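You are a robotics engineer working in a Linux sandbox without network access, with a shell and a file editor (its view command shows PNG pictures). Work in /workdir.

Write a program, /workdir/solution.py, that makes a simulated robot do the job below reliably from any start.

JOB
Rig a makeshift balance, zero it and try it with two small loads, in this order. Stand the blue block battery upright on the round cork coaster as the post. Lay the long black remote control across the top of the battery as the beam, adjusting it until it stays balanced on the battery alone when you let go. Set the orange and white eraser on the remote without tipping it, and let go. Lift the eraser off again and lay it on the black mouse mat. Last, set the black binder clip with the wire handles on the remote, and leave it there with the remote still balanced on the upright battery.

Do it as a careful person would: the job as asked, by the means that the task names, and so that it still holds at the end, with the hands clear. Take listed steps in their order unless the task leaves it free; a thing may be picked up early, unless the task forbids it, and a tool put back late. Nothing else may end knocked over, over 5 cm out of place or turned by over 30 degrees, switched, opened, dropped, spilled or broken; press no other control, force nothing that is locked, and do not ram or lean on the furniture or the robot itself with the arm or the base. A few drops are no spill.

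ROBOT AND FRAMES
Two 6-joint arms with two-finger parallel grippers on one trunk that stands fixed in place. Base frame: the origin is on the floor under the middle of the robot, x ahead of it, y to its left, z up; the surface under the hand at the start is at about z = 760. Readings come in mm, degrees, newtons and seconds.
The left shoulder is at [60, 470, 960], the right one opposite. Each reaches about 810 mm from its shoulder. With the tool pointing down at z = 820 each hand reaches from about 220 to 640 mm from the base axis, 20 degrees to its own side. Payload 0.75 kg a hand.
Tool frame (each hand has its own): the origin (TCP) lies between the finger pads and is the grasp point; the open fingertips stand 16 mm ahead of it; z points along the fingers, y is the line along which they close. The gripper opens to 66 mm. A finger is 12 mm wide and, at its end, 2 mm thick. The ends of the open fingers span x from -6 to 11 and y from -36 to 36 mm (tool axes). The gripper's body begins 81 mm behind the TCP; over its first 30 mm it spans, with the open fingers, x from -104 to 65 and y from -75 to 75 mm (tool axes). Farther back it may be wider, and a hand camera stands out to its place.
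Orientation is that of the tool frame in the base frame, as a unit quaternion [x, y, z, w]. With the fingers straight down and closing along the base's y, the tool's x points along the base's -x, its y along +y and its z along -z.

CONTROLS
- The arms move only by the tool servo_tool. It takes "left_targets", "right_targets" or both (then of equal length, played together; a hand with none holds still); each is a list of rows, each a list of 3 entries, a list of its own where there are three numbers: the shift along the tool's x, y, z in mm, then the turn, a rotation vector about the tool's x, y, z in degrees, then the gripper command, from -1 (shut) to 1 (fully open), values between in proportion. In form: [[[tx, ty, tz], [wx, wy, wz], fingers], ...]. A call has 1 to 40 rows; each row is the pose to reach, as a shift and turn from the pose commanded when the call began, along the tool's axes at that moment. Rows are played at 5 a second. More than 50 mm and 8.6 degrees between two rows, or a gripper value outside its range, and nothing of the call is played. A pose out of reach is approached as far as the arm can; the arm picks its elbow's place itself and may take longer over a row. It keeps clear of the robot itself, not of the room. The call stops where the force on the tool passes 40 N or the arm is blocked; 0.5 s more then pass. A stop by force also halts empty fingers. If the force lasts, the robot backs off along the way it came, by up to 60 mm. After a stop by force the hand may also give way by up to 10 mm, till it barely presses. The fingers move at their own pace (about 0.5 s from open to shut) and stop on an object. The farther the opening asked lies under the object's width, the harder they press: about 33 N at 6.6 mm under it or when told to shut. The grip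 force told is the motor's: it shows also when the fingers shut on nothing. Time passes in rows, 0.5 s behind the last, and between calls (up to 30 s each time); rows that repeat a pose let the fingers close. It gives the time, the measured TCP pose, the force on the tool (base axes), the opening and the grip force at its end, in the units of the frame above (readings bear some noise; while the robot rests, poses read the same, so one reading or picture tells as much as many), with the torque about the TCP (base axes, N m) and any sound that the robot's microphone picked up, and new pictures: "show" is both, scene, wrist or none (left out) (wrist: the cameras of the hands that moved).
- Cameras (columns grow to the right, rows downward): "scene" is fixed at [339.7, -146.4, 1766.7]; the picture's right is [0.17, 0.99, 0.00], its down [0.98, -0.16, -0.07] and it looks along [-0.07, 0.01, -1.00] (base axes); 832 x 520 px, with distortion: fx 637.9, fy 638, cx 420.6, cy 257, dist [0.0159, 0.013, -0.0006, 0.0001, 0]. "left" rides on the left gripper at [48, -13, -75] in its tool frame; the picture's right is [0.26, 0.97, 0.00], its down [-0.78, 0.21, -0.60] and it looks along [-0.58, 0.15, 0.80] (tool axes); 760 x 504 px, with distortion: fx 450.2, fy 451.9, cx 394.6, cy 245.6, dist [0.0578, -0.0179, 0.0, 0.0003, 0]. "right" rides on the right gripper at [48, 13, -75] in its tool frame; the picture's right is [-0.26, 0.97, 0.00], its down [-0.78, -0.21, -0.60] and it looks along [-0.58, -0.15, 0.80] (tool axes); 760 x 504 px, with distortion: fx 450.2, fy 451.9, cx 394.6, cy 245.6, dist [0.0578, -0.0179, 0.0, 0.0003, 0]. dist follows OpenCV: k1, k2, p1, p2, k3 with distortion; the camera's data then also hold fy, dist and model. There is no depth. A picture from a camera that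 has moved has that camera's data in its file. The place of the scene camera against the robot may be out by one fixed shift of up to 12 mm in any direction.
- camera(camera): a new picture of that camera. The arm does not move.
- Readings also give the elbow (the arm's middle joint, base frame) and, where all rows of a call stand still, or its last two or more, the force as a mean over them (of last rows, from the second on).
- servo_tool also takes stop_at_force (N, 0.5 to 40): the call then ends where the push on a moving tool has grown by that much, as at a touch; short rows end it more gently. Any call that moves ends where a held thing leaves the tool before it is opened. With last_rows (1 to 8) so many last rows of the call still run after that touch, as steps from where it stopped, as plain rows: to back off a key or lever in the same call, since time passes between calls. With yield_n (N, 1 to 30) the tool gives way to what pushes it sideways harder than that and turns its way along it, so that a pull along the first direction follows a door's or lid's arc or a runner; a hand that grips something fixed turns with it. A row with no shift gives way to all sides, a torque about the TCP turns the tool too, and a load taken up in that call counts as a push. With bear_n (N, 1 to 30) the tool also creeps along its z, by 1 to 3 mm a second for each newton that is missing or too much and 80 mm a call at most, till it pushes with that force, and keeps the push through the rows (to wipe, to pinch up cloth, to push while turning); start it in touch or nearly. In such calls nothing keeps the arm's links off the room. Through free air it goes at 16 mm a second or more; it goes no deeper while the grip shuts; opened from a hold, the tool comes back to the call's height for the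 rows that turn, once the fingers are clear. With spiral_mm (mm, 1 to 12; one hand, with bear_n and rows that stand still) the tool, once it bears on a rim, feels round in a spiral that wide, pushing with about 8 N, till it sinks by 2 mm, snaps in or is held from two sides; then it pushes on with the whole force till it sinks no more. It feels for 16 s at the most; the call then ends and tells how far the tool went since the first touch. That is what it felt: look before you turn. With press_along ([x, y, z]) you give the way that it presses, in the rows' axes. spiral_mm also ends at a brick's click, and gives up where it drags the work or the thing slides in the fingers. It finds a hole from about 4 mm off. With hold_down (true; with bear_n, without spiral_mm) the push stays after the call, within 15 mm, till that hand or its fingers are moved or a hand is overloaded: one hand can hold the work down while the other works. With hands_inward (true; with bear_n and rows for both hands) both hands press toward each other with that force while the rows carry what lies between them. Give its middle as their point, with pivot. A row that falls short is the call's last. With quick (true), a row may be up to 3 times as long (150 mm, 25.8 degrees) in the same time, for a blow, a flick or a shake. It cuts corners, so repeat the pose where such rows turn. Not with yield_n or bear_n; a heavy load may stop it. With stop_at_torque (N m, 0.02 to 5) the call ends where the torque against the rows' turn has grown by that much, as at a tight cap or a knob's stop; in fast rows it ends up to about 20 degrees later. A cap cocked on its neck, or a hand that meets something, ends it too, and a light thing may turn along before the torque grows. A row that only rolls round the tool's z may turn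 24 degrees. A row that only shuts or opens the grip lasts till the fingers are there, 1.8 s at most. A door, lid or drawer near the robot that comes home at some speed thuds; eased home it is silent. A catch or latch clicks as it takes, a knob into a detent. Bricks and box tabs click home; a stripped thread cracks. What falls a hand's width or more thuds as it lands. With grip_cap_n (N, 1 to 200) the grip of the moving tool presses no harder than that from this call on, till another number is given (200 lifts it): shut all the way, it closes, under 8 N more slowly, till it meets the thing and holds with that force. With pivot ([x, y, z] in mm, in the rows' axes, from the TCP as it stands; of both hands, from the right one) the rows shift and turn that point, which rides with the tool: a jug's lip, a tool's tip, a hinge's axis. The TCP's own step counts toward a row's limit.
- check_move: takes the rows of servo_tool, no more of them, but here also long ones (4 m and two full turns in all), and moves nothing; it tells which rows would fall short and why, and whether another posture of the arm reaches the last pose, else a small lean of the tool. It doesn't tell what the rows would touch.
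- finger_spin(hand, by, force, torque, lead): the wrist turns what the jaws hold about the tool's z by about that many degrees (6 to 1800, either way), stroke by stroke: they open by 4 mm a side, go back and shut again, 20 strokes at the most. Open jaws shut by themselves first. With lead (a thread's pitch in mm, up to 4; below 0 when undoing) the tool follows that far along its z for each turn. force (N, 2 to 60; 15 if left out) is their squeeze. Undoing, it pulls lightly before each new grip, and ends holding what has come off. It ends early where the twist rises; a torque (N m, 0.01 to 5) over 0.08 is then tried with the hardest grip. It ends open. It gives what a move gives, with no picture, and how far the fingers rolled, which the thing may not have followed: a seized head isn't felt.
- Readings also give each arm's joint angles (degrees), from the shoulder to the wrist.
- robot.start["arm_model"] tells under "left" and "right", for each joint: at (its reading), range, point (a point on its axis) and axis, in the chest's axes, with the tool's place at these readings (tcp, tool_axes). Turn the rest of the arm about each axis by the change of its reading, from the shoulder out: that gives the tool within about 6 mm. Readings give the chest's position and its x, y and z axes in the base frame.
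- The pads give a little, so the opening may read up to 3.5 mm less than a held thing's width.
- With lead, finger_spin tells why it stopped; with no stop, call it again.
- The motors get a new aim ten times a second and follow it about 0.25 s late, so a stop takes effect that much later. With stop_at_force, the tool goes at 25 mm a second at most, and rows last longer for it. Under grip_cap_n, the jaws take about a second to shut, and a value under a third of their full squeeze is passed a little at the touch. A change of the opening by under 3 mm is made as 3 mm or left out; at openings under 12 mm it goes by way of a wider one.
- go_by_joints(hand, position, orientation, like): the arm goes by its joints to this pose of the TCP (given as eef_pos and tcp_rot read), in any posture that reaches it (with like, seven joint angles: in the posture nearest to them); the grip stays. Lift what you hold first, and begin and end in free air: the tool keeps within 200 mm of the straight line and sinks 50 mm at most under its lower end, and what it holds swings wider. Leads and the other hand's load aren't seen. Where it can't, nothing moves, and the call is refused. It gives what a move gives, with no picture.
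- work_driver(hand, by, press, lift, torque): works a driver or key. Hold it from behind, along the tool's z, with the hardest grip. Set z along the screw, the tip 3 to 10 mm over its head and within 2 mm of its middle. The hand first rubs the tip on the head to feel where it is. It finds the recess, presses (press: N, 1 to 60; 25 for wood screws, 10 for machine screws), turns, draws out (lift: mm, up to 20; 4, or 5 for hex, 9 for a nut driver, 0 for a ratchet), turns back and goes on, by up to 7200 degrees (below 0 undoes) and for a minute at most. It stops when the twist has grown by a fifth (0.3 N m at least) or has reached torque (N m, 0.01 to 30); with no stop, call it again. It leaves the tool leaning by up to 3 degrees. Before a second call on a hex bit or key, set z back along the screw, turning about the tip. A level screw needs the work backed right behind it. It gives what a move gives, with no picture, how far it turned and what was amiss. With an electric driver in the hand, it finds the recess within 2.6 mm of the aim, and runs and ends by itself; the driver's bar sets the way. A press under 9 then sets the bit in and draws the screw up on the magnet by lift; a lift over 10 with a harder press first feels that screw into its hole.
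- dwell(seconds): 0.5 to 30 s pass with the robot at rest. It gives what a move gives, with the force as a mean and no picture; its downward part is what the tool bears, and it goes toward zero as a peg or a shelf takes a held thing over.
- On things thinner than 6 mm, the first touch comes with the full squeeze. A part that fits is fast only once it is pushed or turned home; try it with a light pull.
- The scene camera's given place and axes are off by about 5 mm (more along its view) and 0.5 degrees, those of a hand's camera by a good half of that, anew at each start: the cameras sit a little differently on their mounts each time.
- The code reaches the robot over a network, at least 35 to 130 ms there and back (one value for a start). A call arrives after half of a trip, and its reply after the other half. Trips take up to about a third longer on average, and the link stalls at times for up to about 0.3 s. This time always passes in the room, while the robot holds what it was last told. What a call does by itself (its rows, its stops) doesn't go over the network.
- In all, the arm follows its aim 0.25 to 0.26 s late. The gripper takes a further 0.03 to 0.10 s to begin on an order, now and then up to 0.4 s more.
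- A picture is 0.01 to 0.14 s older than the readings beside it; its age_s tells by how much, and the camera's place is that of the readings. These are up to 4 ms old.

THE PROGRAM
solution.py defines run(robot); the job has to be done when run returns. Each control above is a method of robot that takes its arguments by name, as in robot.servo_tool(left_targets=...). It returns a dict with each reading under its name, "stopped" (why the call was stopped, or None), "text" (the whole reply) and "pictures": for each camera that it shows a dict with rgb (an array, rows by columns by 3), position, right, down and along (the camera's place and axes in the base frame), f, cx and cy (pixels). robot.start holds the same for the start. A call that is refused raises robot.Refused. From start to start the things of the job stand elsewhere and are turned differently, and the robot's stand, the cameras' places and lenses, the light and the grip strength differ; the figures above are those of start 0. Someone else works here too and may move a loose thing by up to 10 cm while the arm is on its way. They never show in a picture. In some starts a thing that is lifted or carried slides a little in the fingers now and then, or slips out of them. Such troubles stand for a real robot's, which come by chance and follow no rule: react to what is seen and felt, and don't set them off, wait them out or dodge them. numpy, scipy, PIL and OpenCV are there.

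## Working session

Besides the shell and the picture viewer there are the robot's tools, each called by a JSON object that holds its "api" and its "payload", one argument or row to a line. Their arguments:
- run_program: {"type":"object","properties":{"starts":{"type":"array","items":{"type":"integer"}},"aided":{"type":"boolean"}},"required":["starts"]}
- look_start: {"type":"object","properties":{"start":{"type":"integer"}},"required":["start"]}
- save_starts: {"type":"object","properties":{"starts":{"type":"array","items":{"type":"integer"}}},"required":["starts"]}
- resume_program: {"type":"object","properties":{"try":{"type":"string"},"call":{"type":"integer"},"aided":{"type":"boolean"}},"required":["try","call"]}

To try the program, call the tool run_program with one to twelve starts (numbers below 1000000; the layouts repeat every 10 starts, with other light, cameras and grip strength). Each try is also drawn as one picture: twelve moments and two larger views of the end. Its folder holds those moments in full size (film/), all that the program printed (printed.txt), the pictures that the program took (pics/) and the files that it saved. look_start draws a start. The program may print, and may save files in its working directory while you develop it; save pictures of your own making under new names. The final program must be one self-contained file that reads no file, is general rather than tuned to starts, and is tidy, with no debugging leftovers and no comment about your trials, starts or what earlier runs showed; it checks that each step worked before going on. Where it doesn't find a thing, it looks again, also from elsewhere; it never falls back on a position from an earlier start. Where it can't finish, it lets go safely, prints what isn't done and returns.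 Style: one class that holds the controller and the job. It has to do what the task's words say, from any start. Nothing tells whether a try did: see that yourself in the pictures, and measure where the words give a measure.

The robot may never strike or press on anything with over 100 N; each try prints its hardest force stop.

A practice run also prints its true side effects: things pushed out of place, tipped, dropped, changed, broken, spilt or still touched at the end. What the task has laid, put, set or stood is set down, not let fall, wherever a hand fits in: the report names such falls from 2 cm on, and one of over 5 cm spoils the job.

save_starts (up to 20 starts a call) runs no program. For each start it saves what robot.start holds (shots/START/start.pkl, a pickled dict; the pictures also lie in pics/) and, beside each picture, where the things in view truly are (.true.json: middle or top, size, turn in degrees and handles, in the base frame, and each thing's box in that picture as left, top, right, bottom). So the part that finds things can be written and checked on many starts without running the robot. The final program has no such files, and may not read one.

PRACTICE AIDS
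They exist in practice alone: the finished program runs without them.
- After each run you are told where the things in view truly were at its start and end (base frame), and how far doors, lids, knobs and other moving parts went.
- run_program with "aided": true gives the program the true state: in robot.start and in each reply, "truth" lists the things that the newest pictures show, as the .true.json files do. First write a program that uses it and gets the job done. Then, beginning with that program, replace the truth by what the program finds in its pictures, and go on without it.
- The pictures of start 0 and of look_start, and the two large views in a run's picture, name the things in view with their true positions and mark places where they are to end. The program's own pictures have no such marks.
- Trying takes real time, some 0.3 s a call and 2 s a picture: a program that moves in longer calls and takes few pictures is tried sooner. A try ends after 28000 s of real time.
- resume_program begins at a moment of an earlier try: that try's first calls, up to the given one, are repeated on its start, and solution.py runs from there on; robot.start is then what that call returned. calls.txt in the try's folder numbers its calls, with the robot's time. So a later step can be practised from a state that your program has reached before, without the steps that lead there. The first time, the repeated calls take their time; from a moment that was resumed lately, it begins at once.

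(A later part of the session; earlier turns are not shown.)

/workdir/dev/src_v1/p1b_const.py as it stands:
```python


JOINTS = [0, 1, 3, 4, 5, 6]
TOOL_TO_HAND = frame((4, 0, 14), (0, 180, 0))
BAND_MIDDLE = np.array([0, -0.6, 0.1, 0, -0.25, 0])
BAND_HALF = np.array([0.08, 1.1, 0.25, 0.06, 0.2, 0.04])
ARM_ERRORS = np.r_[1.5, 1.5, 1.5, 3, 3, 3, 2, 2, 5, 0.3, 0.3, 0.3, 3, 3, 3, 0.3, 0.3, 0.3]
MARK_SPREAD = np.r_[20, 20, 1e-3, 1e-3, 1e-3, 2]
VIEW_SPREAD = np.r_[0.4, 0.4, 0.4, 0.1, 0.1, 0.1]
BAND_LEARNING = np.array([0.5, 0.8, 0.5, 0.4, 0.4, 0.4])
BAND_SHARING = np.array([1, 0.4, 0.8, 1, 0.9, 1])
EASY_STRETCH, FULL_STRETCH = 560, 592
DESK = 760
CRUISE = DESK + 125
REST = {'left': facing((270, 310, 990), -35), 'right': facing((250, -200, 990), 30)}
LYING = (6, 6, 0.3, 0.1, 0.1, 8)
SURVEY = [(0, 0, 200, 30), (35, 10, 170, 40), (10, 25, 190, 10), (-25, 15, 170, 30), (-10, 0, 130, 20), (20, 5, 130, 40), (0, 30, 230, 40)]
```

```bash
cd /workdir; ls; ls src dev; wc -l src/*.py dev/harness.py; cat dev/mk.sh
```

```text
__pycache__
dev
pics
runs
shots
solution.py
src
start0
dev:
base.py
base2.py
base3.py
clipgeo.py
crops.py
e1.py
e2.py
e3.py
e4.py
e5.py
e6.py
e7.py
e8.py
e9.py
errfit.py
ev.sh
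fing.py
gt.py
harness.py
idplot.py
idstat.py
idstat2.py
kin.py
lag.py
lay.py
load.py
maxim.py
mk.sh
mkres.py
mont.py
noise.py
off.py
ortho.py
shapefit.py
src_v1
src_v2
t1.py
t_b.py
t_clip.py
t_confirm.py
t_drift.py
t_drift2.py
t_er.py
t_er2.py
t_er3.py
t_f.py
t_find.py
t_hold.py
t_lean.py
t_norm.py
t_off.py
t_piv.py
t_post.py
t_raise.py
t_s.py
t_scene.py
t_spot.py
t_survey.py
t_wr.py
t_x.py
t_y.py
t_z.py
vis0.py

src:
p1_helpers.py
p1b_const.py
p2_ctl.py
p3_move.py
p4_job.py
  427 src/p1_helpers.py
   58 src/p1b_const.py
  173 src/p2_ctl.py
  166 src/p3_move.py
  335 src/p4_job.py
  122 dev/harness.py
 1281 total
#!/bin/bash
cd /workdir; cat $(ls src/p[0-9]*.py | LC_ALL=C sort) dev/harness.py > solution.py; python3 -m py_compile solution.py && wc -l solution.py
```

```bash
cd /workdir; cat src/p1_helpers.py src/p1b_const.py
```

```text
"""Rig a balance from a battery and a remote control, and try it with two loads.

Lengths are in mm and angles in degrees. Poses are 4 x 4 matrices. A thing's frame lies in
the middle of its underside, with z up and y along the way the fingers close on it. A hand's
frame lies between the fingertips, with x the way its camera looks and z up the fingers.
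"""
from itertools import product
from types import SimpleNamespace as Record

import cv2
import numpy as np
from numpy.linalg import inv, norm
from scipy.ndimage import gaussian_filter1d
from scipy.spatial import ConvexHull
from scipy.spatial.transform import Rotation

RAD = np.pi / 180


# ---------------------------------------------------------------- poses

def frame(shift=(0, 0, 0), turn=(0, 0, 0)):
    pose = np.eye(4)
    pose[:3, :3] = cv2.Rodrigues(np.array(turn, float) * RAD)[0]
    pose[:3, 3] = shift
    return pose


def small(change):
    """The pose that six numbers (shift, turn) stand for."""
    return frame(change[:3], change[3:])


def numbers(pose):
    return np.r_[pose[:3, 3], Rotation.from_matrix(pose[:3, :3]).as_rotvec(degrees=True)]


def from_axes(position, axes):
    pose = frame(position)
    left, _, right = np.linalg.svd(np.array(axes, float).T)
    pose[:3, :3] = left @ right
    return pose


def facing(position, heading, lean=0):
    """An upright pose with x along the heading; a lean tips a hand's fingers that way."""
    return frame(position, (0, 0, heading)) @ frame(turn=(0, -lean, 0))


def both_ways(pose):
    return [pose, pose @ frame(turn=(0, 0, 180))]


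def all_ways(position):
    return [facing(position, heading) for heading in range(0, 360, 30)]


def raised(pose, height, back=0):
    return frame(place(facing((0, 0, 0), heading_of(pose)), (-back, 0, height))) @ pose


def heading_of(pose):
    return np.arctan2(-pose[0, 1], pose[1, 1]) / RAD


def tilt_of(pose):
    return np.arccos(np.clip(pose[2, 2], -1, 1)) / RAD


def wrap(angle, period=360):
    return (angle + period / 2) % period - period / 2


def place(pose, points):
    return np.asarray(points, float) @ pose[:3, :3].T + pose[:3, 3]


def adjoint(pose):
    """Turns small motions given in the pose's own axes into motions about the origin."""
    turn = pose[:3, :3]
    return np.block([[turn, np.cross(pose[:3, 3], turn.T).T * RAD], [np.zeros((3, 3)), turn]])


def unit(vectors):
    return vectors / (norm(vectors, axis=-1, keepdims=True) + 1e-12)


# ---------------------------------------------------------------- shapes

BRIGHT, DARK, BLUE, RED = (1, 0, 0), (-1, 0, 0), (-1, 0, 1), (1, -1.5, 0)
UP, DOWN = np.array([0, 0, 1.]), np.array([0, 0, -1.])


def edge_rows(start, end, one_side, other_side, spacing):
    """Samples of an edge: point, direction and the normals of the faces on both sides."""
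    start, end = np.array(start, float), np.array(end, float)
    count = max(1, round(norm(end - start) / spacing))
    return [(start + (end - start) * (k + 0.5) / count, unit(end - start), one_side, other_side)
            for k in range(count)]


def edge_set(rows, colour, rounding=0, width=0):
    """Edges with this colour on their inner side (None: any step), or wires of this width."""
    return Record(rows=np.array(rows), colour=colour, rounding=rounding, width=width)


def block(size, corner, rounding, spacing, colour):
    """The edges of a block with round upright corners and rounded edges."""
    radius = corner - rounding
    steps = np.linspace(0, 90, int(2 * np.sqrt(radius)) + 1)
    ring = [(sx * (size[0] / 2 - corner) + radius * np.cos((90 * k + step) * RAD),
             sy * (size[1] / 2 - corner) + radius * np.sin((90 * k + step) * RAD))
            for k, (sx, sy) in enumerate([(1, 1), (-1, 1), (-1, -1), (1, -1)]) for step in steps]
    corners = np.array([(x, y, z) for x, y in ring for z in (rounding, size[2] - rounding)])
    hull, rows = ConvexHull(corners), []
    faces = hull.equations[:, :3]
    for one, others in enumerate(hull.neighbors):
        for k, other in enumerate(others):
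            if other > one and faces[one] @ faces[other] < 0.99999:
                ends = corners[np.delete(hull.simplices[one], k)]
                rows += edge_rows(*ends, faces[one], faces[other], spacing)
    return edge_set(rows, colour, rounding)


def mirrored_rows(half, face=UP):
    """Samples of a line and of its mirror image, which show from the side that face points to."""
    lines = [np.array(half, float) * (1, side, 1) for side in (-1, 1)]
    return [row for line in lines for ends in zip(line, line[1:]) for row in edge_rows(*ends, face, DOWN, 1.2)]


def finger_lines(gap):
    """Each finger's outline as its camera sees it: near edge, tip and far edge."""
    return [np.array([(-15.5, side * (gap / 2 + 21), 50), (-5.2, side * gap / 2, 0),
                      (5.2, side * gap / 2, 0), (21.8, side * (gap / 2 + 4), 50)]) for side in (-1, 1)]


def finger_edges(gap):
    rows = [row for line in finger_lines(gap) for start, end in zip(line, line[1:])
            for row in edge_rows(start, end, (start + end) / 2 - line.mean(axis=0), np.zeros(3), 1)]
    return edge_set(rows, DARK)


def kind(name, size, edges, **more):
    """What is known of a thing in one posture.

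    period: the turn after which it looks the same; labels: white print on its top;
    spots: points that have the colour tint, or round which the mat is bare;
    enough: the share of its points that a picture has to bear out;
    top: its full height; room: how far from its middle another thing may stand on it;
    grip: how high it is held; force: how hard; upright: if it has toppled, its usual frame.
    """
    points = np.vstack([each.rows[:, 0] + side * each.rounding for each in edges for side in (-1, 1)])
    usual = dict(top=size[2], period=180, labels=[], tint=None, spots=[], enough=0.55, upright=None)
    return Record(name=name, size=np.array(size), edges=edges, box=(points.min(axis=0), points.max(axis=0)),
                  **{**usual, **more})


def block_kind(name, size, outline, more_edges=(), **more):
    return kind(name, size, [block(size, *outline), *more_edges], **more)


def toppled_battery(width, height):
    return block_kind('battery', (45.2, width, height), (2, 2, 1.2, BLUE), tint=BLUE, spots=[(0, 0, height / 2)],
                      enough=0.62, grip=height / 2 - 3, force=12, upright=frame((-22.6, 0, height / 2), (0, 90, 0)))


def eraser(width, height):
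    """The eraser, whose orange sleeve leaves one end bare."""
    sleeve = [row for x in (-8.5, 29.2) for row in
              edge_rows((x, 2 - width / 2, height), (x, width / 2 - 2, height), (x, 0, 0), np.zeros(3), width / 25)]
    return block_kind('eraser', (62, width, height), (1.6, 1.6, 1.5, None), [edge_set(sleeve, RED)], period=360,
                      tint=RED, spots=[(0, 0, height), (22, 0, height)], enough=0.6, grip=height / 2 - 1.5, force=7)


MAT = block_kind('mouse mat', (274, 320, 3), (22, 0, 5, DARK), room=(100, 125))
COASTER = block_kind('coaster', (100, 100, 6), (50, 0.4, 2.5, BRIGHT), period=1, enough=0.45, room=(24, 24))
BATTERY = block_kind('battery', (17.7, 26.6, 45.2), (2.8, 2, 1.2, BLUE), tint=BLUE, spots=[(0, 0, 23)],
                     enough=0.7, top=48.5, room=(8, 13), grip=26, force=12)
REMOTE = block_kind('remote control', (175, 45.7, 15.7), (14, 5, 3, DARK), period=360, tint=RED, spots=[(70, 12, 17)],
                    labels=[(3.5 + 16.8 * column, 12.2 * row, 17.4) for column in range(-2, 4) for row in (-1, 0, 1)
                            if column or not row],
                    top=17.4, room=(80, 18), grip=6.5, force=18)
CLIP = kind('binder clip', (22, 32.6, 14.5),
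            [edge_set(mirrored_rows([(-8.8, 0, 14.5), (-8.8, 16.3, 14.5), (6.6, 16.3, 12.9), (6.6, 0, 12.9)])
                      + mirrored_rows([(-8.8, 16.3, 14.5), (-11.2, 16.3, 0), (-11.2, 0, 0)], (-1, 0, 0)), None),
             edge_set(mirrored_rows([(11.7, 9.4, 5.8), (14.1, 5.3, 5.6), (36.9, 6.6, 3), (40.1, 4.5, 2.7),
                                     (41, 0, 2.6)]), None, width=1.3)],
            spots=[(x, side * y, 3) for x, y in ((-22, 10), (-5, 27), (10, 25), (22, 16), (36, 15), (49, 5))
                   for side in (-1, 1)],
            period=360, enough=0.43, grip=5.5, force=10)

# Each thing's postures, the usual one first.
POSTURES = [[MAT], [COASTER], [BATTERY, toppled_battery(26.6, 17.7), toppled_battery(17.7, 26.6)], [REMOTE],
            [eraser(22.3, 12), eraser(12, 22.3)], [CLIP]]


def distances(points, pose, box):
    """How far points lie from a box, which is given by its lowest and highest corner."""
    local = place(inv(pose), points)
    return norm(local - np.clip(local, *box), axis=-1)


def top_of(thing):
    return place(thing.pose, (0, 0, thing.top))


def rests_on(thing, support):
    offset = place(inv(support.pose), thing.pose[:3, 3]) - (0, 0, support.top)
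    return (abs(offset) < (*support.room, 4)).all() and tilt_of(thing.pose) < 15 and thing.upright is None


def hand_balls(hand, gap):
    """The centres and radii of balls that fill a hand, from the fingertips to the body."""
    fingers = [(x, gap / 2 + y, z, radius) for x, y, z, radius in
               ((0, 2, 4, 5), (1, 5, 18, 10), (3, 10, 45, 19), (5, 12, 75, 25))]
    body = [(-44, 13, 89, 20), (-30, 45, 120, 30), (20, 45, 120, 30), (88, 20, 115, 30)]
    balls = np.array([(x, side * y, z, radius) for x, y, z, radius in fingers + body for side in (-1, 1)])
    return place(hand, balls[:, :3]), balls[:, 3]


def clearance(balls, pose, box):
    """How near the balls come to a box on their way down."""
    centres, radii = balls
    return min(min(distances(centres + height * UP, pose, box) - radii) for height in (0, 25, 50))


# ---------------------------------------------------------------- pictures

def project(view, points):
    """Pixels of points that are given in the camera's own axes."""
    x, y = (points[..., k] / np.maximum(points[..., 2], 1) for k in (0, 1))
    k1, k2, p1, p2, k3 = view.distortion
    r2 = np.minimum(x * x + y * y, 2)
    swell = 1 + r2 * (k1 + r2 * (k2 + r2 * k3))
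    return np.stack([x * swell + 2 * p1 * x * y + p2 * (r2 + 2 * x * x),
                     y * swell + 2 * p2 * x * y + p1 * (r2 + 2 * y * y)], -1) * view.focal + view.centre


def sample(image, pixels):
    grid = pixels.astype(np.float32).reshape(len(pixels), -1, 2)
    return cv2.remap(image, grid, None, cv2.INTER_LINEAR).reshape(pixels.shape[:-1] + image.shape[2:])


def all_free(image):
    return np.pad(np.ones(np.subtract(image.shape[:2], 4), np.float32), 2)


def without(view, pixels):
    """The view with the patch that these pixels span marked as hidden."""
    patch = cv2.fillConvexPoly(np.zeros_like(view.free), cv2.convexHull(np.int32(pixels)), 1)
    return Record(**dict(vars(view), free=view.free * (1 - cv2.dilate(patch, np.ones((9, 9))))))


def in_sight(view, pixels):
    return sample(view.free, pixels) > 0.99


def silhouette(edges, eye):
    """The points of the edges that show from the eye, and their outward normals."""
    points, along, one, other = edges.rows.transpose(1, 0, 2)
    sight = eye - points
    shows = (one * sight).sum(1) * (other * sight).sum(1) <= 0
    normals = unit(np.cross(along, sight))
    normals *= np.where((normals * (one + other)).sum(1) < 0, -1, 1)[:, None]
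    return (points + edges.rounding * normals)[shows], normals[shows]


def motion_slopes(points, slopes):
    return np.c_[slopes, np.cross(points, slopes) * RAD]


NO_MATCH = (np.zeros(0), np.zeros((0, 6)), 0)

# How far a fit may shift and turn a thing that lies level or leans on something,
# and one that is fast, slides or pivots in the fingers.
LYING, LEANING = (6, 6, 0.2, 0.05, 0.05, 12), (6, 6, 8, 12, 8, 8)
FAST, SLIDING, PIVOTING = (0.4, 0.3, 0.4, 0.2, 0.3, 0.3), (5, 0.3, 5, 0.2, 0.3, 0.3), (5, 0.3, 5, 0.2, 10, 0.3)


def match_edges(view, edges, pose, reach):
    """Looks for edges within reach pixels of where the pose puts them.

    Gives the misses in pixels, how they change with the pose, and the number of points in sight.
    """
    eye = inv(pose) @ view.pose
    points, normals = silhouette(edges, eye[:3, 3])
    local = place(inv(eye), points)
    pixels = project(view, local)
    if not len(points) or not (seen := (local[:, 2] > 30) & in_sight(view, pixels)).any():
        return NO_MATCH
    points, normals, scale = points[seen], normals[seen], view.focal[0] / local[seen, 2]
    across = normals @ eye[:3, :2]
    steps = np.arange(-reach - 3, reach + 3.1, 0.5)
    outward = unit(across)[:, None]
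    lines = pixels[seen, None] + steps[:, None] * outward
    strips = sum(sample(view.rgb, lines + k * outward[..., ::-1] * (1, -1)) for k in (-1, 0, 1)) / 3
    blur = max(2, 0.8 * edges.width * scale.mean())
    if edges.width:
        strength = norm(gaussian_filter1d(strips, blur, axis=1, order=2, mode='nearest'), axis=2) * blur ** 2 / 1.7
    else:
        fall = -2 * gaussian_filter1d(strips, blur, axis=1, order=1, mode='nearest')
        strength = fall @ np.array(edges.colour) if edges.colour else 1.7 * norm(fall, axis=2)
    strength *= in_sight(view, lines + 3 * outward) & in_sight(view, lines - 3 * outward)
    best = (strength * (1 - 0.5 * (steps / reach) ** 2))[:, 6:-6].argmax(axis=1) + 6
    before, peak, after = (strength[np.arange(len(best)), best + k] for k in (-1, 0, 1))
    found = (peak > 4) & (np.minimum(before, after) > 0) & (before + after < 2 * peak)
    miss = steps[best] + np.clip(0.25 * (after - before) / np.maximum(2 * peak - before - after, 1e-6), -1, 1)
    slopes = normals * (scale / norm(across, axis=1))[:, None]
    return miss[found] * 2 / blur, motion_slopes(points, slopes)[found] * 2 / blur, len(points)


def match_labels(view, labels, pose):
    """Looks for white labels in the picture seen as a plan. Gives what match_edges gives, but in mm."""
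    eye, labels = inv(pose) @ view.pose, np.array(labels)
    low, high = labels.min(axis=0) - 10, labels.max(axis=0) + 10
    grid = np.dstack(np.meshgrid(np.arange(low[0], high[0], 0.4), np.arange(low[1], high[1], 0.4), labels[0, 2]))
    pixels = project(view, place(inv(eye), grid))
    ink = cv2.morphologyEx(sample(view.rgb, pixels).min(axis=2), cv2.MORPH_TOPHAT, np.ones((9, 9)))
    ink = cv2.GaussianBlur(ink, (0, 0), 4)
    peaks = grid[(ink == cv2.dilate(ink, np.ones((17, 17)))) & (ink > 2)]
    labels = labels[in_sight(view, project(view, place(inv(eye), labels)))]
    if not len(peaks) or not len(labels):
        return NO_MATCH[:2] + (6 * len(labels),)
    shifts = peaks[norm(labels[:, None] - peaks, axis=2).argmin(axis=1)] - labels
    sight = unit(labels - eye[:3, 3])
    sideways = unit(np.cross(sight, eye[:3, 0]))
    normals = 1.5 * np.vstack([sideways, np.cross(sight, sideways)] * 3)
    return (normals * np.tile(shifts, (6, 1))).sum(1), motion_slopes(np.tile(labels, (6, 1)), normals), len(normals)


def match(view, thing, pose, reach):
    cues = [match_edges(view, edges, pose, reach) for edges in thing.edges]
    return cues + [match_labels(view, thing.labels, pose)] if thing.labels else cues


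def robust_step(miss, slopes, scale, drift, spread):
    """The change of parameters that explains most misses and keeps the drift within its spread."""
    step = np.zeros(len(drift))
    for _ in range(4):
        weighted = slopes.T / (scale ** 2 + (miss - slopes @ step) ** 2)
        step = np.linalg.solve(weighted @ slopes + np.diag(spread ** -2.), weighted @ miss - drift / spread ** 2)
    return step


def share(view, thing, pose):
    """The share of a thing's points that the picture shows where this pose puts them."""
    return np.mean([(abs(miss) < 1.2).sum() / max(count, 40) for miss, _, count in match(view, thing, pose, 4)])


def fit(view, thing, start, spread, reaches=(12, 7, 4, 3)):
    """Draws a pose onto the picture. Gives the share of points that match, and the pose."""
    pose = start
    for reach in reaches:
        misses, slopes, _ = zip(*match(view, thing, pose, reach))
        drift = numbers(inv(start) @ pose)
        pose = pose @ small(robust_step(np.concatenate(misses), np.vstack(slopes), reach / 5, drift, np.array(spread)))
    return share(view, thing, pose), pose


def best_fit(view, thing, starts, *limits):
    return max((fit(view, thing, start, *limits) for start in starts), key=lambda pair: pair[0])


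def refine(view, thing, pose):
    """Fits a thing at rest from a pose that is a few millimetres off."""
    starts = [pose @ frame((shift, 0, 0)) for shift in (0, -3, 3)]
    return best_fit(view, thing, starts, LYING if tilt_of(pose) < 3 else LEANING)


def glint(view, battery, pose):
    """How bright the picture is where a toppled battery in this pose has its terminals."""
    points = [(24.5, y, battery.top / 2 + z) for y in range(-9, 10) for z in (0, 3, 6)]
    return np.percentile(sample(view.rgb, project(view, place(inv(view.pose) @ pose, points)))[:, 0], 90)


def plan_of(view, thing, points, cell):
    """The picture laid onto a level grid of points, as four layers: the way that its edges
    run (two layers), where a thing's spots could lie, and where its labels could."""
    pixels = project(view, place(inv(view.pose), points))
    blur = 0.4 * cell * view.focal[0] / norm(view.pose[:3, 3] - points.mean(axis=(0, 1)))
    rgb, colour = sample(cv2.GaussianBlur(view.rgb, (0, 0), blur), pixels), thing.edges[0].colour
    valid = cv2.erode(sample(view.free, pixels), np.ones((5, 5))) > 0.99
    shade = cv2.GaussianBlur(rgb @ np.float32(colour or BRIGHT), (0, 0), 0.9 if colour else 0.5)
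    rise = (cv2.Sobel(shade, cv2.CV_32F, 0, 1) + 1j * cv2.Sobel(shade, cv2.CV_32F, 1, 0)) * valid
    edges = -rise / np.hypot(abs(rise), 40) if colour else rise ** 2 / (abs(rise) ** 2 + 12 ** 2)
    if thing.tint:
        spots = cv2.dilate(np.clip((rgb @ np.float32(thing.tint) - 10) / 25, 0, 1), np.ones((3, 3)))
    else:
        spots = (1 - abs(edges)) * valid
    ink = cv2.morphologyEx(rgb.min(axis=2), cv2.MORPH_TOPHAT, np.ones((4, 4))) * valid
    ink = cv2.dilate(np.clip(ink / 25, 0, 1), np.ones((3, 3)))
    layers = [edges.real, edges.imag, spots, 3 * (ink - cv2.GaussianBlur(ink, (0, 0), 2.5))]
    return cv2.GaussianBlur(np.dstack(layers).astype(np.float32), (0, 0), 0.7)


def search(view, thing, centre, radius, tilt=np.eye(4)):
    """For each heading, the pose near centre that best fits the picture seen as a plan.

    Gives pairs of score and pose, the best first.
    """
    level, eye = place(tilt, thing.size * (0, 0, 0.5))[2], view.pose[:3, 3] - centre
    span = max(norm(edges.rows[:, 0, :2], axis=1).max() + edges.rounding for edges in thing.edges)
    cell = max(1.0, np.sqrt(span) / 4.5)
    rim, room = int((1.2 * span + 2 * level * norm(eye[:2]) / eye[2]) / cell) + 4, int(radius / cell)
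    axis = np.arange(-rim - room, rim + room + 1) * cell
    plan = plan_of(view, thing, np.dstack(np.meshgrid(axis, axis, level, indexing='ij')) + centre, cell)
    found = []
    for heading in np.arange(0, thing.period, 2 * cell / span / RAD):
        turn = facing((0, 0, 0), heading) @ tilt
        outlines = [silhouette(edges, place(inv(turn), eye)) for edges in thing.edges]
        points, normals = (np.vstack(part) for part in zip(*outlines))
        angles = np.angle(normals @ turn[:2, :3].T @ (1, 1j)) * (1 if thing.edges[0].colour else 2)
        weights = np.c_[np.cos(angles), np.sin(angles), 0 * angles, 0 * angles] / len(points)
        for layer, marks in ((2, thing.spots), (3, thing.labels)):
            if marks:
                points = np.vstack([points, marks])
                weights = np.vstack([0.7 * weights] + [np.eye(4)[layer] * 0.3 / len(marks)] * len(marks))
        points = place(turn, points)
        points = eye + (points - eye) * ((level - eye[2]) / (points[:, 2] - eye[2]))[:, None]
        cells = np.clip(np.rint(points[:, :2] / cell).astype(int), -rim, rim) + rim
        template = np.zeros((2 * rim + 1, 2 * rim + 1, 4), np.float32)
        np.add.at(template, tuple(cells.T), weights)
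        _, score, _, (column, row) = cv2.minMaxLoc(cv2.matchTemplate(plan, template, cv2.TM_CCORR))
        found.append((score, frame(centre + cell * np.array([row - room, column - room, 0])) @ turn))
    return sorted(found, key=lambda pair: -pair[0])




# ---------------------------------------------------------------- the robot and the room

JOINTS = [0, 1, 3, 4, 5, 6]  # the other joint is always at zero
TOOL_TO_HAND = frame((4, 0, 14), (0, 180, 0))
EASY_STRETCH, FULL_STRETCH, ARM_LENGTH = 560, 592, 606  # from the shoulder to the wrist

# Friction holds each joint anywhere within a band round its aim: the band's middle and half
# width, how much of a miss corrects its leading edge, and how much of that the other edge.
BAND_MIDDLE = np.array([0, -0.6, 0.1, 0, -0.25, 0])
BAND_HALF = np.array([0.08, 1.1, 0.25, 0.06, 0.2, 0.04])
BAND_LEARNING = np.array([0.5, 0.8, 0.5, 0.4, 0.4, 0.4])
BAND_SHARING = np.array([1, 0.4, 0.8, 1, 0.9, 1])

# How far the calibration may go: for an arm (joint zeros, base, camera mount),
# for the mat and the coaster, and for one picture's camera.
ARM_SPREAD = np.r_[1.5, 1.5, 1.5, 3, 3, 3, 2, 2, 5, 0.3, 0.3, 0.3, 3, 3, 3, 0.3, 0.3, 0.3]
MARK_SPREAD = np.r_[20, 20, 1e-3, 1e-3, 1e-3, 2]
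VIEW_SPREAD = np.r_[0.4, 0.4, 0.4, 0.1, 0.1, 0.1]

DESK = 760
DESK_MIDDLE = np.array([420, 0, DESK])
CRUISE, HOVER = DESK + 125, 18
REST = {'left': facing((270, 310, 990), -35), 'right': facing((170, -230, 990), 50)}

# What else stands on the desk, as boxes in the mat's frame.
COMPUTER = (-96, -600, 0), (400, -188, 600)
KEYBOARD = (-77, 173, 0), (60, 620, 35)
MOUSE = (67, -120, 0), (131, 6, 44)

# The views of the coaster from which an arm is calibrated: swing, lean, distance, shift toward the mat.
SURVEY = [(0, 0, 200, 30), (35, 10, 170, 40), (10, 25, 190, 10), (-25, 15, 170, 30),
          (-10, 0, 130, 20), (20, 5, 130, 40), (0, 30, 230, 40)]

# A clip's handles reach past the remote's edge, so it is set down a little back and nose first.
CLIP_SEAT = frame((-5, 0, -0.3), (0, 4.5, 0))

STEPS = ['look the desk over', 'stand the battery on the coaster', 'balance the remote on the battery',
         'set the eraser on the remote', 'lay the eraser on the mouse mat', 'set the binder clip on the remote']
TRIES = 22


class BalanceJob:
    """Drives both arms, reads the cameras and does the job.

    A step that goes wrong raises RuntimeError. The hands are then cleared, and the job goes on
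    from the first step whose result no longer shows.
    """

    def __init__(self, robot):
        self.robot = robot
        self.arms = self.left, self.right = [self.new_arm(name, robot.start) for name in ('left', 'right')]
        self.things = [Record(**vars(postures[0]), postures=postures, pose=None, support=None, taken_from=[])
                       for postures in POSTURES]
        self.mat, self.coaster, self.battery, self.remote, self.eraser, self.clip = self.things
        self.survey_views = []
        self.calibrated = self.eraser_tried = False
```

```bash
cd /workdir; cat src/p2_ctl.py
```

```text
    # ------------------------------------------------------------ arm model

    def new_arm(self, name, start):
        model, chest = start['arm_model'][name], np.array(start['chest position'])
        points = np.array(model['point'])[JOINTS] + chest
        arm = Record(name=name, points=points, axes=unit(np.array(model['axis'], float)[JOINTS]),
                     zero=np.array(model['at'])[JOINTS], limits=np.array(model['range'])[JOINTS].T, shoulder=points[1],
                     home=from_axes(model['tcp'] + chest, model['tool_axes']),
                     errors=np.zeros(len(ARM_SPREAD)), opening=66, load=None, hold=None,
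                     lead={side: BAND_MIDDLE + side * BAND_HALF for side in (-1, 1)})
        self.take_readings(arm, start)
        arm.command, arm.aim = arm.tool, arm.q
        arm.mount = inv(arm.tool) @ self.camera_as_given(start['pictures'][name])
        arm.fingers = inv(arm.mount) @ TOOL_TO_HAND
        return arm

    def take_readings(self, arm, reply):
        axes = Rotation.from_quat(reply[arm.name + '_tcp_rot']).as_matrix().T
        arm.tool = from_axes(reply[arm.name + '_eef_pos'], axes)
        arm.q = self.solve(arm, arm.tool, np.array(reply[arm.name + '_joint angles'])[JOINTS])
        arm.gap = reply[arm.name + '_finger_gap']
        if arm.load:
            arm.load.pose = self.hand(arm) @ arm.hold

    @staticmethod
    def chain(arm, q):
        """The tool's pose at these joint angles, and how each joint moves it."""
        pose, motions = np.eye(4), []
        for point, axis, angle in zip(arm.points, arm.axes, q - arm.zero):
            turned = pose[:3, :3] @ axis
            motions.append(np.r_[np.cross(place(pose, point), turned) * RAD, turned])
            pose = pose @ frame(point, axis * angle) @ frame(-point)
        return pose @ arm.home, np.array(motions).T

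    def solve(self, arm, tool, q):
        """The joint angles near q that bring the tool to a pose."""
        for _ in range(30):
            pose, motions = self.chain(arm, q)
            miss = numbers(inv(pose) @ tool)
            if norm(miss) < 1e-3:
                break
            slopes = np.linalg.solve(adjoint(pose), motions)
            step = np.linalg.solve(slopes.T @ slopes + 1e-4 * np.eye(6), slopes.T @ miss)
            q = q + step / max(1, abs(step).max() / 15)
        return q

    @staticmethod
    def base_of(arm):
        return frame(arm.shoulder) @ small(arm.errors[6:12]) @ frame(-arm.shoulder)

    def camera_at(self, arm, q):
        """Where the hand's camera truly is, and how that changes with the arm's errors."""
        tool, motions = self.chain(arm, q + arm.errors[:6])
        camera = self.base_of(arm) @ tool @ arm.mount @ small(arm.errors[12:])
        return camera, np.c_[motions, adjoint(frame(arm.shoulder)), adjoint(camera)]

    def hand(self, arm):
        return self.camera_at(arm, arm.q)[0] @ arm.fingers

    def joints_for(self, arm, hand, near):
        tool = inv(self.base_of(arm)) @ hand @ inv(arm.mount @ small(arm.errors[12:]) @ arm.fingers)
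        return self.solve(arm, tool, near + arm.errors[:6]) - arm.errors[:6]

    # ------------------------------------------------------------ pictures

    @staticmethod
    def camera_as_given(picture):
        return from_axes(picture['position'], [picture[axis] for axis in ('right', 'down', 'along')])

    def look(self, arm=None):
        """A new view from a hand's camera, or else from the scene camera."""
        name = arm.name if arm else 'scene'
        return self.view_of(self.robot.camera(camera=name)['pictures'][name], arm)

    def view_of(self, picture, arm):
        rgb = picture['rgb'].astype(np.float32)
        view = Record(rgb=rgb, free=all_free(rgb), arm=arm, pose=self.camera_as_given(picture),
                      focal=np.array([picture['f'], picture['fy']]), distortion=picture['dist'],
                      centre=np.array([picture['cx'], picture['cy']]))
        if arm:
            view.q, view.pose = arm.q, self.camera_at(arm, arm.q)[0]
            for line in finger_lines(arm.gap):
                near, corner, other, far = project(view, place(arm.fingers, line))
                ends = [tip + 1000 * unit(end - tip) for tip, end in ((corner, near), (other, far))]
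                view = without(view, [corner, other, *ends, sum(ends) - corner])
        return view

    # ------------------------------------------------------------ calibration

    def survey(self):
        """Finds the things, and learns where each hand truly is from views of the mat and the coaster."""
        self.survey_views = []
        for arm in (None, self.right, self.left):
            view = self.look(arm)
            _, self.mat.pose = search(view, self.mat, DESK_MIDDLE, 300)[0]
            score, self.coaster.pose = search(view, self.coaster, top_of(self.mat), 180)[0]
            if score > 0.6:
                break
        else:
            raise RuntimeError('the mouse mat and the coaster were not found')
        self.mat.pose = facing(self.mat.pose[:3, 3], wrap(heading_of(self.mat.pose), 180))
        self.remote.pose = search(view, self.remote, DESK_MIDDLE, 300)[0][1]
        for thing in (self.battery, self.eraser, self.clip):
            thing.pose = search(view, thing, top_of(self.mat), 160)[0][1]
        for arm, side in ((self.left, -1), (self.right, 1)):
            point, views = self.coaster.pose[:3, 3], []
            inward = unit(top_of(self.mat) - point)
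            for swing, lean, distance, shift in SURVEY:
                heading = self.outward(arm, point) + side * swing
                self.travel(arm, self.vantage(arm, point + shift * inward, heading, lean, distance))
                views.append(self.look(arm))
                self.add_survey_view(views[-1])
            if sum(view.arm is arm for view in self.survey_views) < 5:
                raise RuntimeError(f'the views of the {arm.name} hand do not agree')
            self.fit_fingers(arm, views)
            self.rest(arm)
        self.calibrated = True

    def add_survey_view(self, view):
        """Calibrates with one more view, and leaves it out again if it does not fit."""
        before = view.arm.errors, self.mat.pose, self.coaster.pose
        view.slack = np.zeros(6)
        if not any(other.arm is view.arm for other in self.survey_views):
            shift = self.coaster.pose - search(view, self.coaster, self.coaster.pose[:3, 3], 80)[0][1]
            view.slack[:3] = shift[:3, 3] @ view.pose[:3, :3]
        self.survey_views.append(view)
        for reach in (30, 20, 12, 6, 3, 3):
            self.calibrate(reach)
        if min(share(view, mark, mark.pose) for mark in (self.mat, self.coaster)) < 0.4:
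            self.survey_views.pop()
            view.arm.errors, self.mat.pose, self.coaster.pose = before

    def calibrate(self, newest_reach):
        """One step of fitting both arms' errors, the mat and the coaster to all survey views."""
        views, marks, size = self.survey_views, (self.mat, self.coaster), len(ARM_SPREAD)
        spread = np.r_[ARM_SPREAD, ARM_SPREAD, MARK_SPREAD, MARK_SPREAD, np.tile(VIEW_SPREAD, len(views))]
        misses, scales, rows = [], [], []
        for index, view in enumerate(views):
            camera, motions = self.camera_at(view.arm, view.q)
            view.pose = camera @ small(view.slack)
            reach = newest_reach if view is views[-1] else 4
            for k, mark in enumerate(marks):
                miss, slopes, _ = match_edges(view, mark.edges[0], mark.pose, reach)
                by_camera = -slopes @ inv(adjoint(mark.pose))
                row = np.zeros((len(miss), len(spread)))
                row[:, size * (view.arm is self.right):][:, :size] = by_camera @ motions
                row[:, 2 * size + 6 * k:][:, :6] = slopes
                row[:, 2 * size + 12 + 6 * index:][:, :6] = by_camera @ adjoint(view.pose)
                misses.extend(miss)
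                scales.extend([reach / 6] * len(miss))
                rows.append(row)
        drift = np.concatenate([arm.errors for arm in self.arms] + [np.zeros(12)] + [view.slack for view in views])
        step = robust_step(np.array(misses), np.vstack(rows), np.array(scales), drift, spread)
        for arm, change in zip(self.arms, step[:2 * size].reshape(2, -1)):
            arm.errors = arm.errors + change
        changes = step[2 * size:].reshape(-1, 6)
        for mark, change in zip(marks, changes):
            mark.pose = mark.pose @ small(change)
        for view, change in zip(views, changes[2:]):
            view.slack = view.slack + change
            view.pose = self.camera_at(view.arm, view.q)[0] @ small(view.slack)

    @staticmethod
    def fit_fingers(arm, views):
        """Finds the fingers in the camera's frame: they alone stay dark in all its pictures."""
        rgb = np.max([view.rgb for view in views], axis=0)
        view = Record(**dict(vars(views[0]), rgb=rgb, free=all_free(rgb), pose=np.eye(4)))
        fingers = Record(edges=[finger_edges(arm.gap)], labels=[])
        matched, pose = fit(view, fingers, arm.fingers, (4, 4, 4, 0.3, 0.3, 0.3), (35, 25, 15, 8, 4, 3))
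        if matched < 0.35:
            raise RuntimeError(f'the {arm.name} fingers were not found')
        arm.fingers = pose
```

```bash
cd /workdir; cat src/p3_move.py
```

```text
    # ------------------------------------------------------------ choosing poses

    @staticmethod
    def outward(arm, position):
        away = position - arm.shoulder
        return np.arctan2(away[1], away[0]) / RAD

    @staticmethod
    def wrist(arm, hand):
        return place(hand @ inv(arm.home @ TOOL_TO_HAND), arm.points[4])

    def stretch(self, arm, hand):
        return norm(self.wrist(arm, hand) - arm.shoulder)

    def bend(self, arm, hand):
        """The angle between forearm and fingers: in all, and downward."""
        wrist, stretch = self.wrist(arm, hand), self.stretch(arm, hand)
        rise = np.arcsin((wrist - arm.shoulder)[2] / stretch) - np.arccos(min(stretch / ARM_LENGTH, 1))
        along, _, up = hand[:3, 2] @ facing(wrist, self.outward(arm, wrist), rise / RAD)[:3, :3]
        return np.arccos(-along) / RAD, np.arcsin(up) / RAD

    def strain(self, arm, hand, load=None):
        """Zero for an easy pose of the hand. It grows with a long reach, an awkward wrist and things in the way."""
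        balls = centres, radii = hand_balls(hand, load.size[1] + 14 if load else 66)
        forearm = np.linspace(self.wrist(arm, hand), arm.shoulder, 20)
        bend, downward = self.bend(arm, hand)
        margins = [EASY_STRETCH - self.stretch(arm, hand), 2 * (bend - 20), 2 * (115 - bend), 2 * downward,
                   (45 - abs(wrap(heading_of(hand) - self.outward(arm, hand[:3, 3])))) / 4,
                   distances(forearm, self.mat.pose, COMPUTER).min() - 55,
                   clearance(balls, self.mat.pose, COMPUTER) - 20,
                   3 * (min((centres[:, 2] - radii)[4:]) - DESK - 15)]
        margins += [3 * clearance(balls, self.mat.pose, box) for box in (KEYBOARD, MOUSE)]
        margins += [3 * clearance(balls, thing.pose, thing.box) for thing in self.things[2:] if thing is not load]
        return (np.minimum(margins, 0) ** 2).sum()

    def vantage(self, arm, point, heading, lean, distance):
        """An easy pose of the hand, near this heading and lean, from which a point shows between the fingertips."""
        back = frame(distance * unit(inv(arm.fingers)[:3, 3]))
        choices = [(facing(point, heading + swing, other) @ back, abs(swing) + abs(other - lean))
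                   for swing, other in product(range(-60, 61, 15), range(0, 46, 5))]
        return min(choices, key=lambda choice: self.strain(arm, choice[0]) + choice[1])[0]

    def plan(self, arm, thing, targets):
        """The hand's pose on a thing, and the target for that thing, that strain the arm least."""
        choices = []
        for turn, lean in product((0, 180), range(-45, 46, 3)):
            grip = facing((0, 0, thing.grip), turn, lean)
            cost = abs(lean - 15) + self.strain(arm, thing.pose @ grip, thing)
            choices += [(cost + self.strain(arm, target @ grip, thing), grip, target) for target in targets]
        return min(choices, key=lambda choice: choice[0])[1:]

    # ------------------------------------------------------------ motion

    def play(self, arm, aims, **options):
        """Plays joint aims as rows of the tool. Gives whether all were within reach."""
        for first in range(0, len(aims), 40):
            part = aims[first:first + 40]
            poses = [self.chain(arm, aim)[0] for aim in part]
            changes = [numbers(inv(arm.command) @ pose).tolist() for pose in poses]
            rows = [[change[:3], change[3:], arm.opening / 33 - 1] for change in changes]
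            reply = self.robot.servo_tool(**{arm.name + '_targets': rows}, **options)
            for each in self.arms:
                self.take_readings(each, reply)
            if reply['stopped'] or 'out of reach' in reply['text']:
                arm.command, arm.aim = arm.tool, arm.q
                if reply['stopped']:
                    raise RuntimeError(reply['stopped'])
                return False
            arm.command, arm.aim = poses[-1], part[-1]
        return True

    def way_to(self, arm, goal, pace):
        """Joint angles along the straight line to a pose. The hand turns by way of facing outward."""
        start, outward = self.hand(arm), self.outward(arm, goal[:3, 3])
        shift = (goal - start)[:3, 3]
        swing = wrap(heading_of(goal) - outward) - wrap(heading_of(start) - outward)
        turn = numbers(inv(start) @ frame(turn=(0, 0, -swing)) @ goal)[3:]
        count = int(1.6 * max(norm(shift), 4 * (abs(swing) + norm(turn))) / pace) + 1
        path = [arm.q]
        for part in (1 - np.cos(np.linspace(0, np.pi, count + 1)[1:])) / 2:
            moved = frame(start[:3, 3] + shift * part, (0, 0, swing * part)) @ frame(-start[:3, 3]) @ start
            path.append(self.joints_for(arm, moved @ frame(turn=turn * part), path[-1]))

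    def move(self, arm, goal, pace):
        """Goes straight to a pose of the hand.

        While a joint moves, its aim leads by the edge of its friction band. At the end the aim
        returns to the band's middle, and the miss teaches where that edge lies.
        """
        path = self.way_to(arm, goal, pace)
        if self.stretch(arm, goal) > FULL_STRETCH or (np.clip(path[-1], *arm.limits) != path[-1]).any():
            raise RuntimeError(f'the {arm.name} arm cannot reach that pose')
        moving, rising = np.ptp(path, axis=0) > 0.03, np.diff(path, axis=0) > 0
        leads = np.where(moving, np.where(rising, arm.lead[1], arm.lead[-1]), arm.aim - arm.q)
        middle = (arm.lead[1] + arm.lead[-1]) / 2
        aims = [arm.q + middle + 0.8 * (leads[0] - middle), *(path[1:] + leads)]
        reached = self.play(arm, aims + [aims[-1]] * 2 + [path[-1] + np.where(moving, middle, leads[-1])])
        if norm(self.miss(arm, goal)) > 30:
            raise RuntimeError(f'the {arm.name} arm fell short')
        short = (path[-1] - arm.q) * moving * reached * BAND_LEARNING
        for side in (-1, 1):
            lead = arm.lead[side] + short * np.where(rising[-1] == (side > 0), 1, BAND_SHARING)
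            arm.lead[side] = np.clip(lead, BAND_MIDDLE - BAND_HALF - 1, BAND_MIDDLE + BAND_HALF + 1)

    def follow_drift(self, arm):
        """Rows are relative, so the command drifts. In free air that shows as a shift of the bands."""
        shift = (arm.lead[1] + arm.lead[-1]) / 2 - BAND_MIDDLE
        drift = shift - np.clip(shift, -0.6, 0.6)
        arm.lead = {side: lead - drift for side, lead in arm.lead.items()}
        arm.aim = arm.aim - drift
        arm.command = self.chain(arm, arm.aim)[0]

    def travel(self, arm, goal):
        """Goes to a pose of the hand: up first and down last, and with an empty hand over all things."""
        start, pace = self.hand(arm), 10 if arm.load else 22
        height = max(start[2, 3], goal[2, 3]) if arm.load else CRUISE
        if norm((goal - start)[:2, 3]) > 25:
            if start[2, 3] < height - 5:
                self.move(arm, raised(start, height - start[2, 3]), pace)
            if goal[2, 3] < height - 5:
                self.move(arm, raised(goal, height - goal[2, 3]), pace)
            self.follow_drift(arm)
        self.move(arm, goal, pace)

    def rest(self, arm):
        arm.opening = 66
        if norm((self.hand(arm) - REST[arm.name])[:3, 3]) > 20:
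            self.travel(arm, REST[arm.name])

    def miss(self, arm, goal):
        """How far the hand is from a pose: ahead, sideways and upward."""
        return (self.hand(arm) - goal)[:3, 3] @ facing((0, 0, 0), heading_of(goal))[:3, :3]

    def settle(self, arm, goal, tolerance):
        """Corrects the hand's pose until it is within the tolerance."""
        for _ in range(15):
            if norm(numbers(inv(goal) @ self.hand(arm))[3:]) < 0.7 and (abs(self.miss(arm, goal)) < tolerance).all():
                return
            self.move(arm, goal, 6)
            if norm(self.miss(arm, goal)) > 10:
                raise RuntimeError(f'something holds the {arm.name} hand up')

    def set_fingers(self, arm, opening, **options):
        arm.opening = opening
        self.play(arm, [arm.aim] * 7, **options)

    def shoulder_way(self, arm):
        """How the fingertips shift for each degree that the shoulder lets the arm down."""
        motion = self.chain(arm, arm.q)[1][:, 1]
        return motion[:3] + np.cross(motion[3:] * RAD, self.hand(arm)[:3, 3])

    def lower_to_touch(self, arm, goal):
        """Lets the shoulder down by a millimetre at a time until the load stands, then eases off."""
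        shoulder = np.eye(6)[1]
        aim = arm.aim + shoulder * (arm.q + arm.lead[1] - 0.25 - arm.aim)
        heights = [self.miss(arm, goal)[2]]
        while heights[-1] > -8:
            aim = aim - shoulder / self.shoulder_way(arm)[2]
            self.play(arm, [aim])
            heights.append(self.miss(arm, goal)[2])
            patience = 5 if heights[-1] < 1.2 else 11
            if len(heights) >= patience and heights[-patience] - heights[-1] < 0.7:
                break
        self.play(arm, [aim - 0.9 * shoulder] * 2)
```

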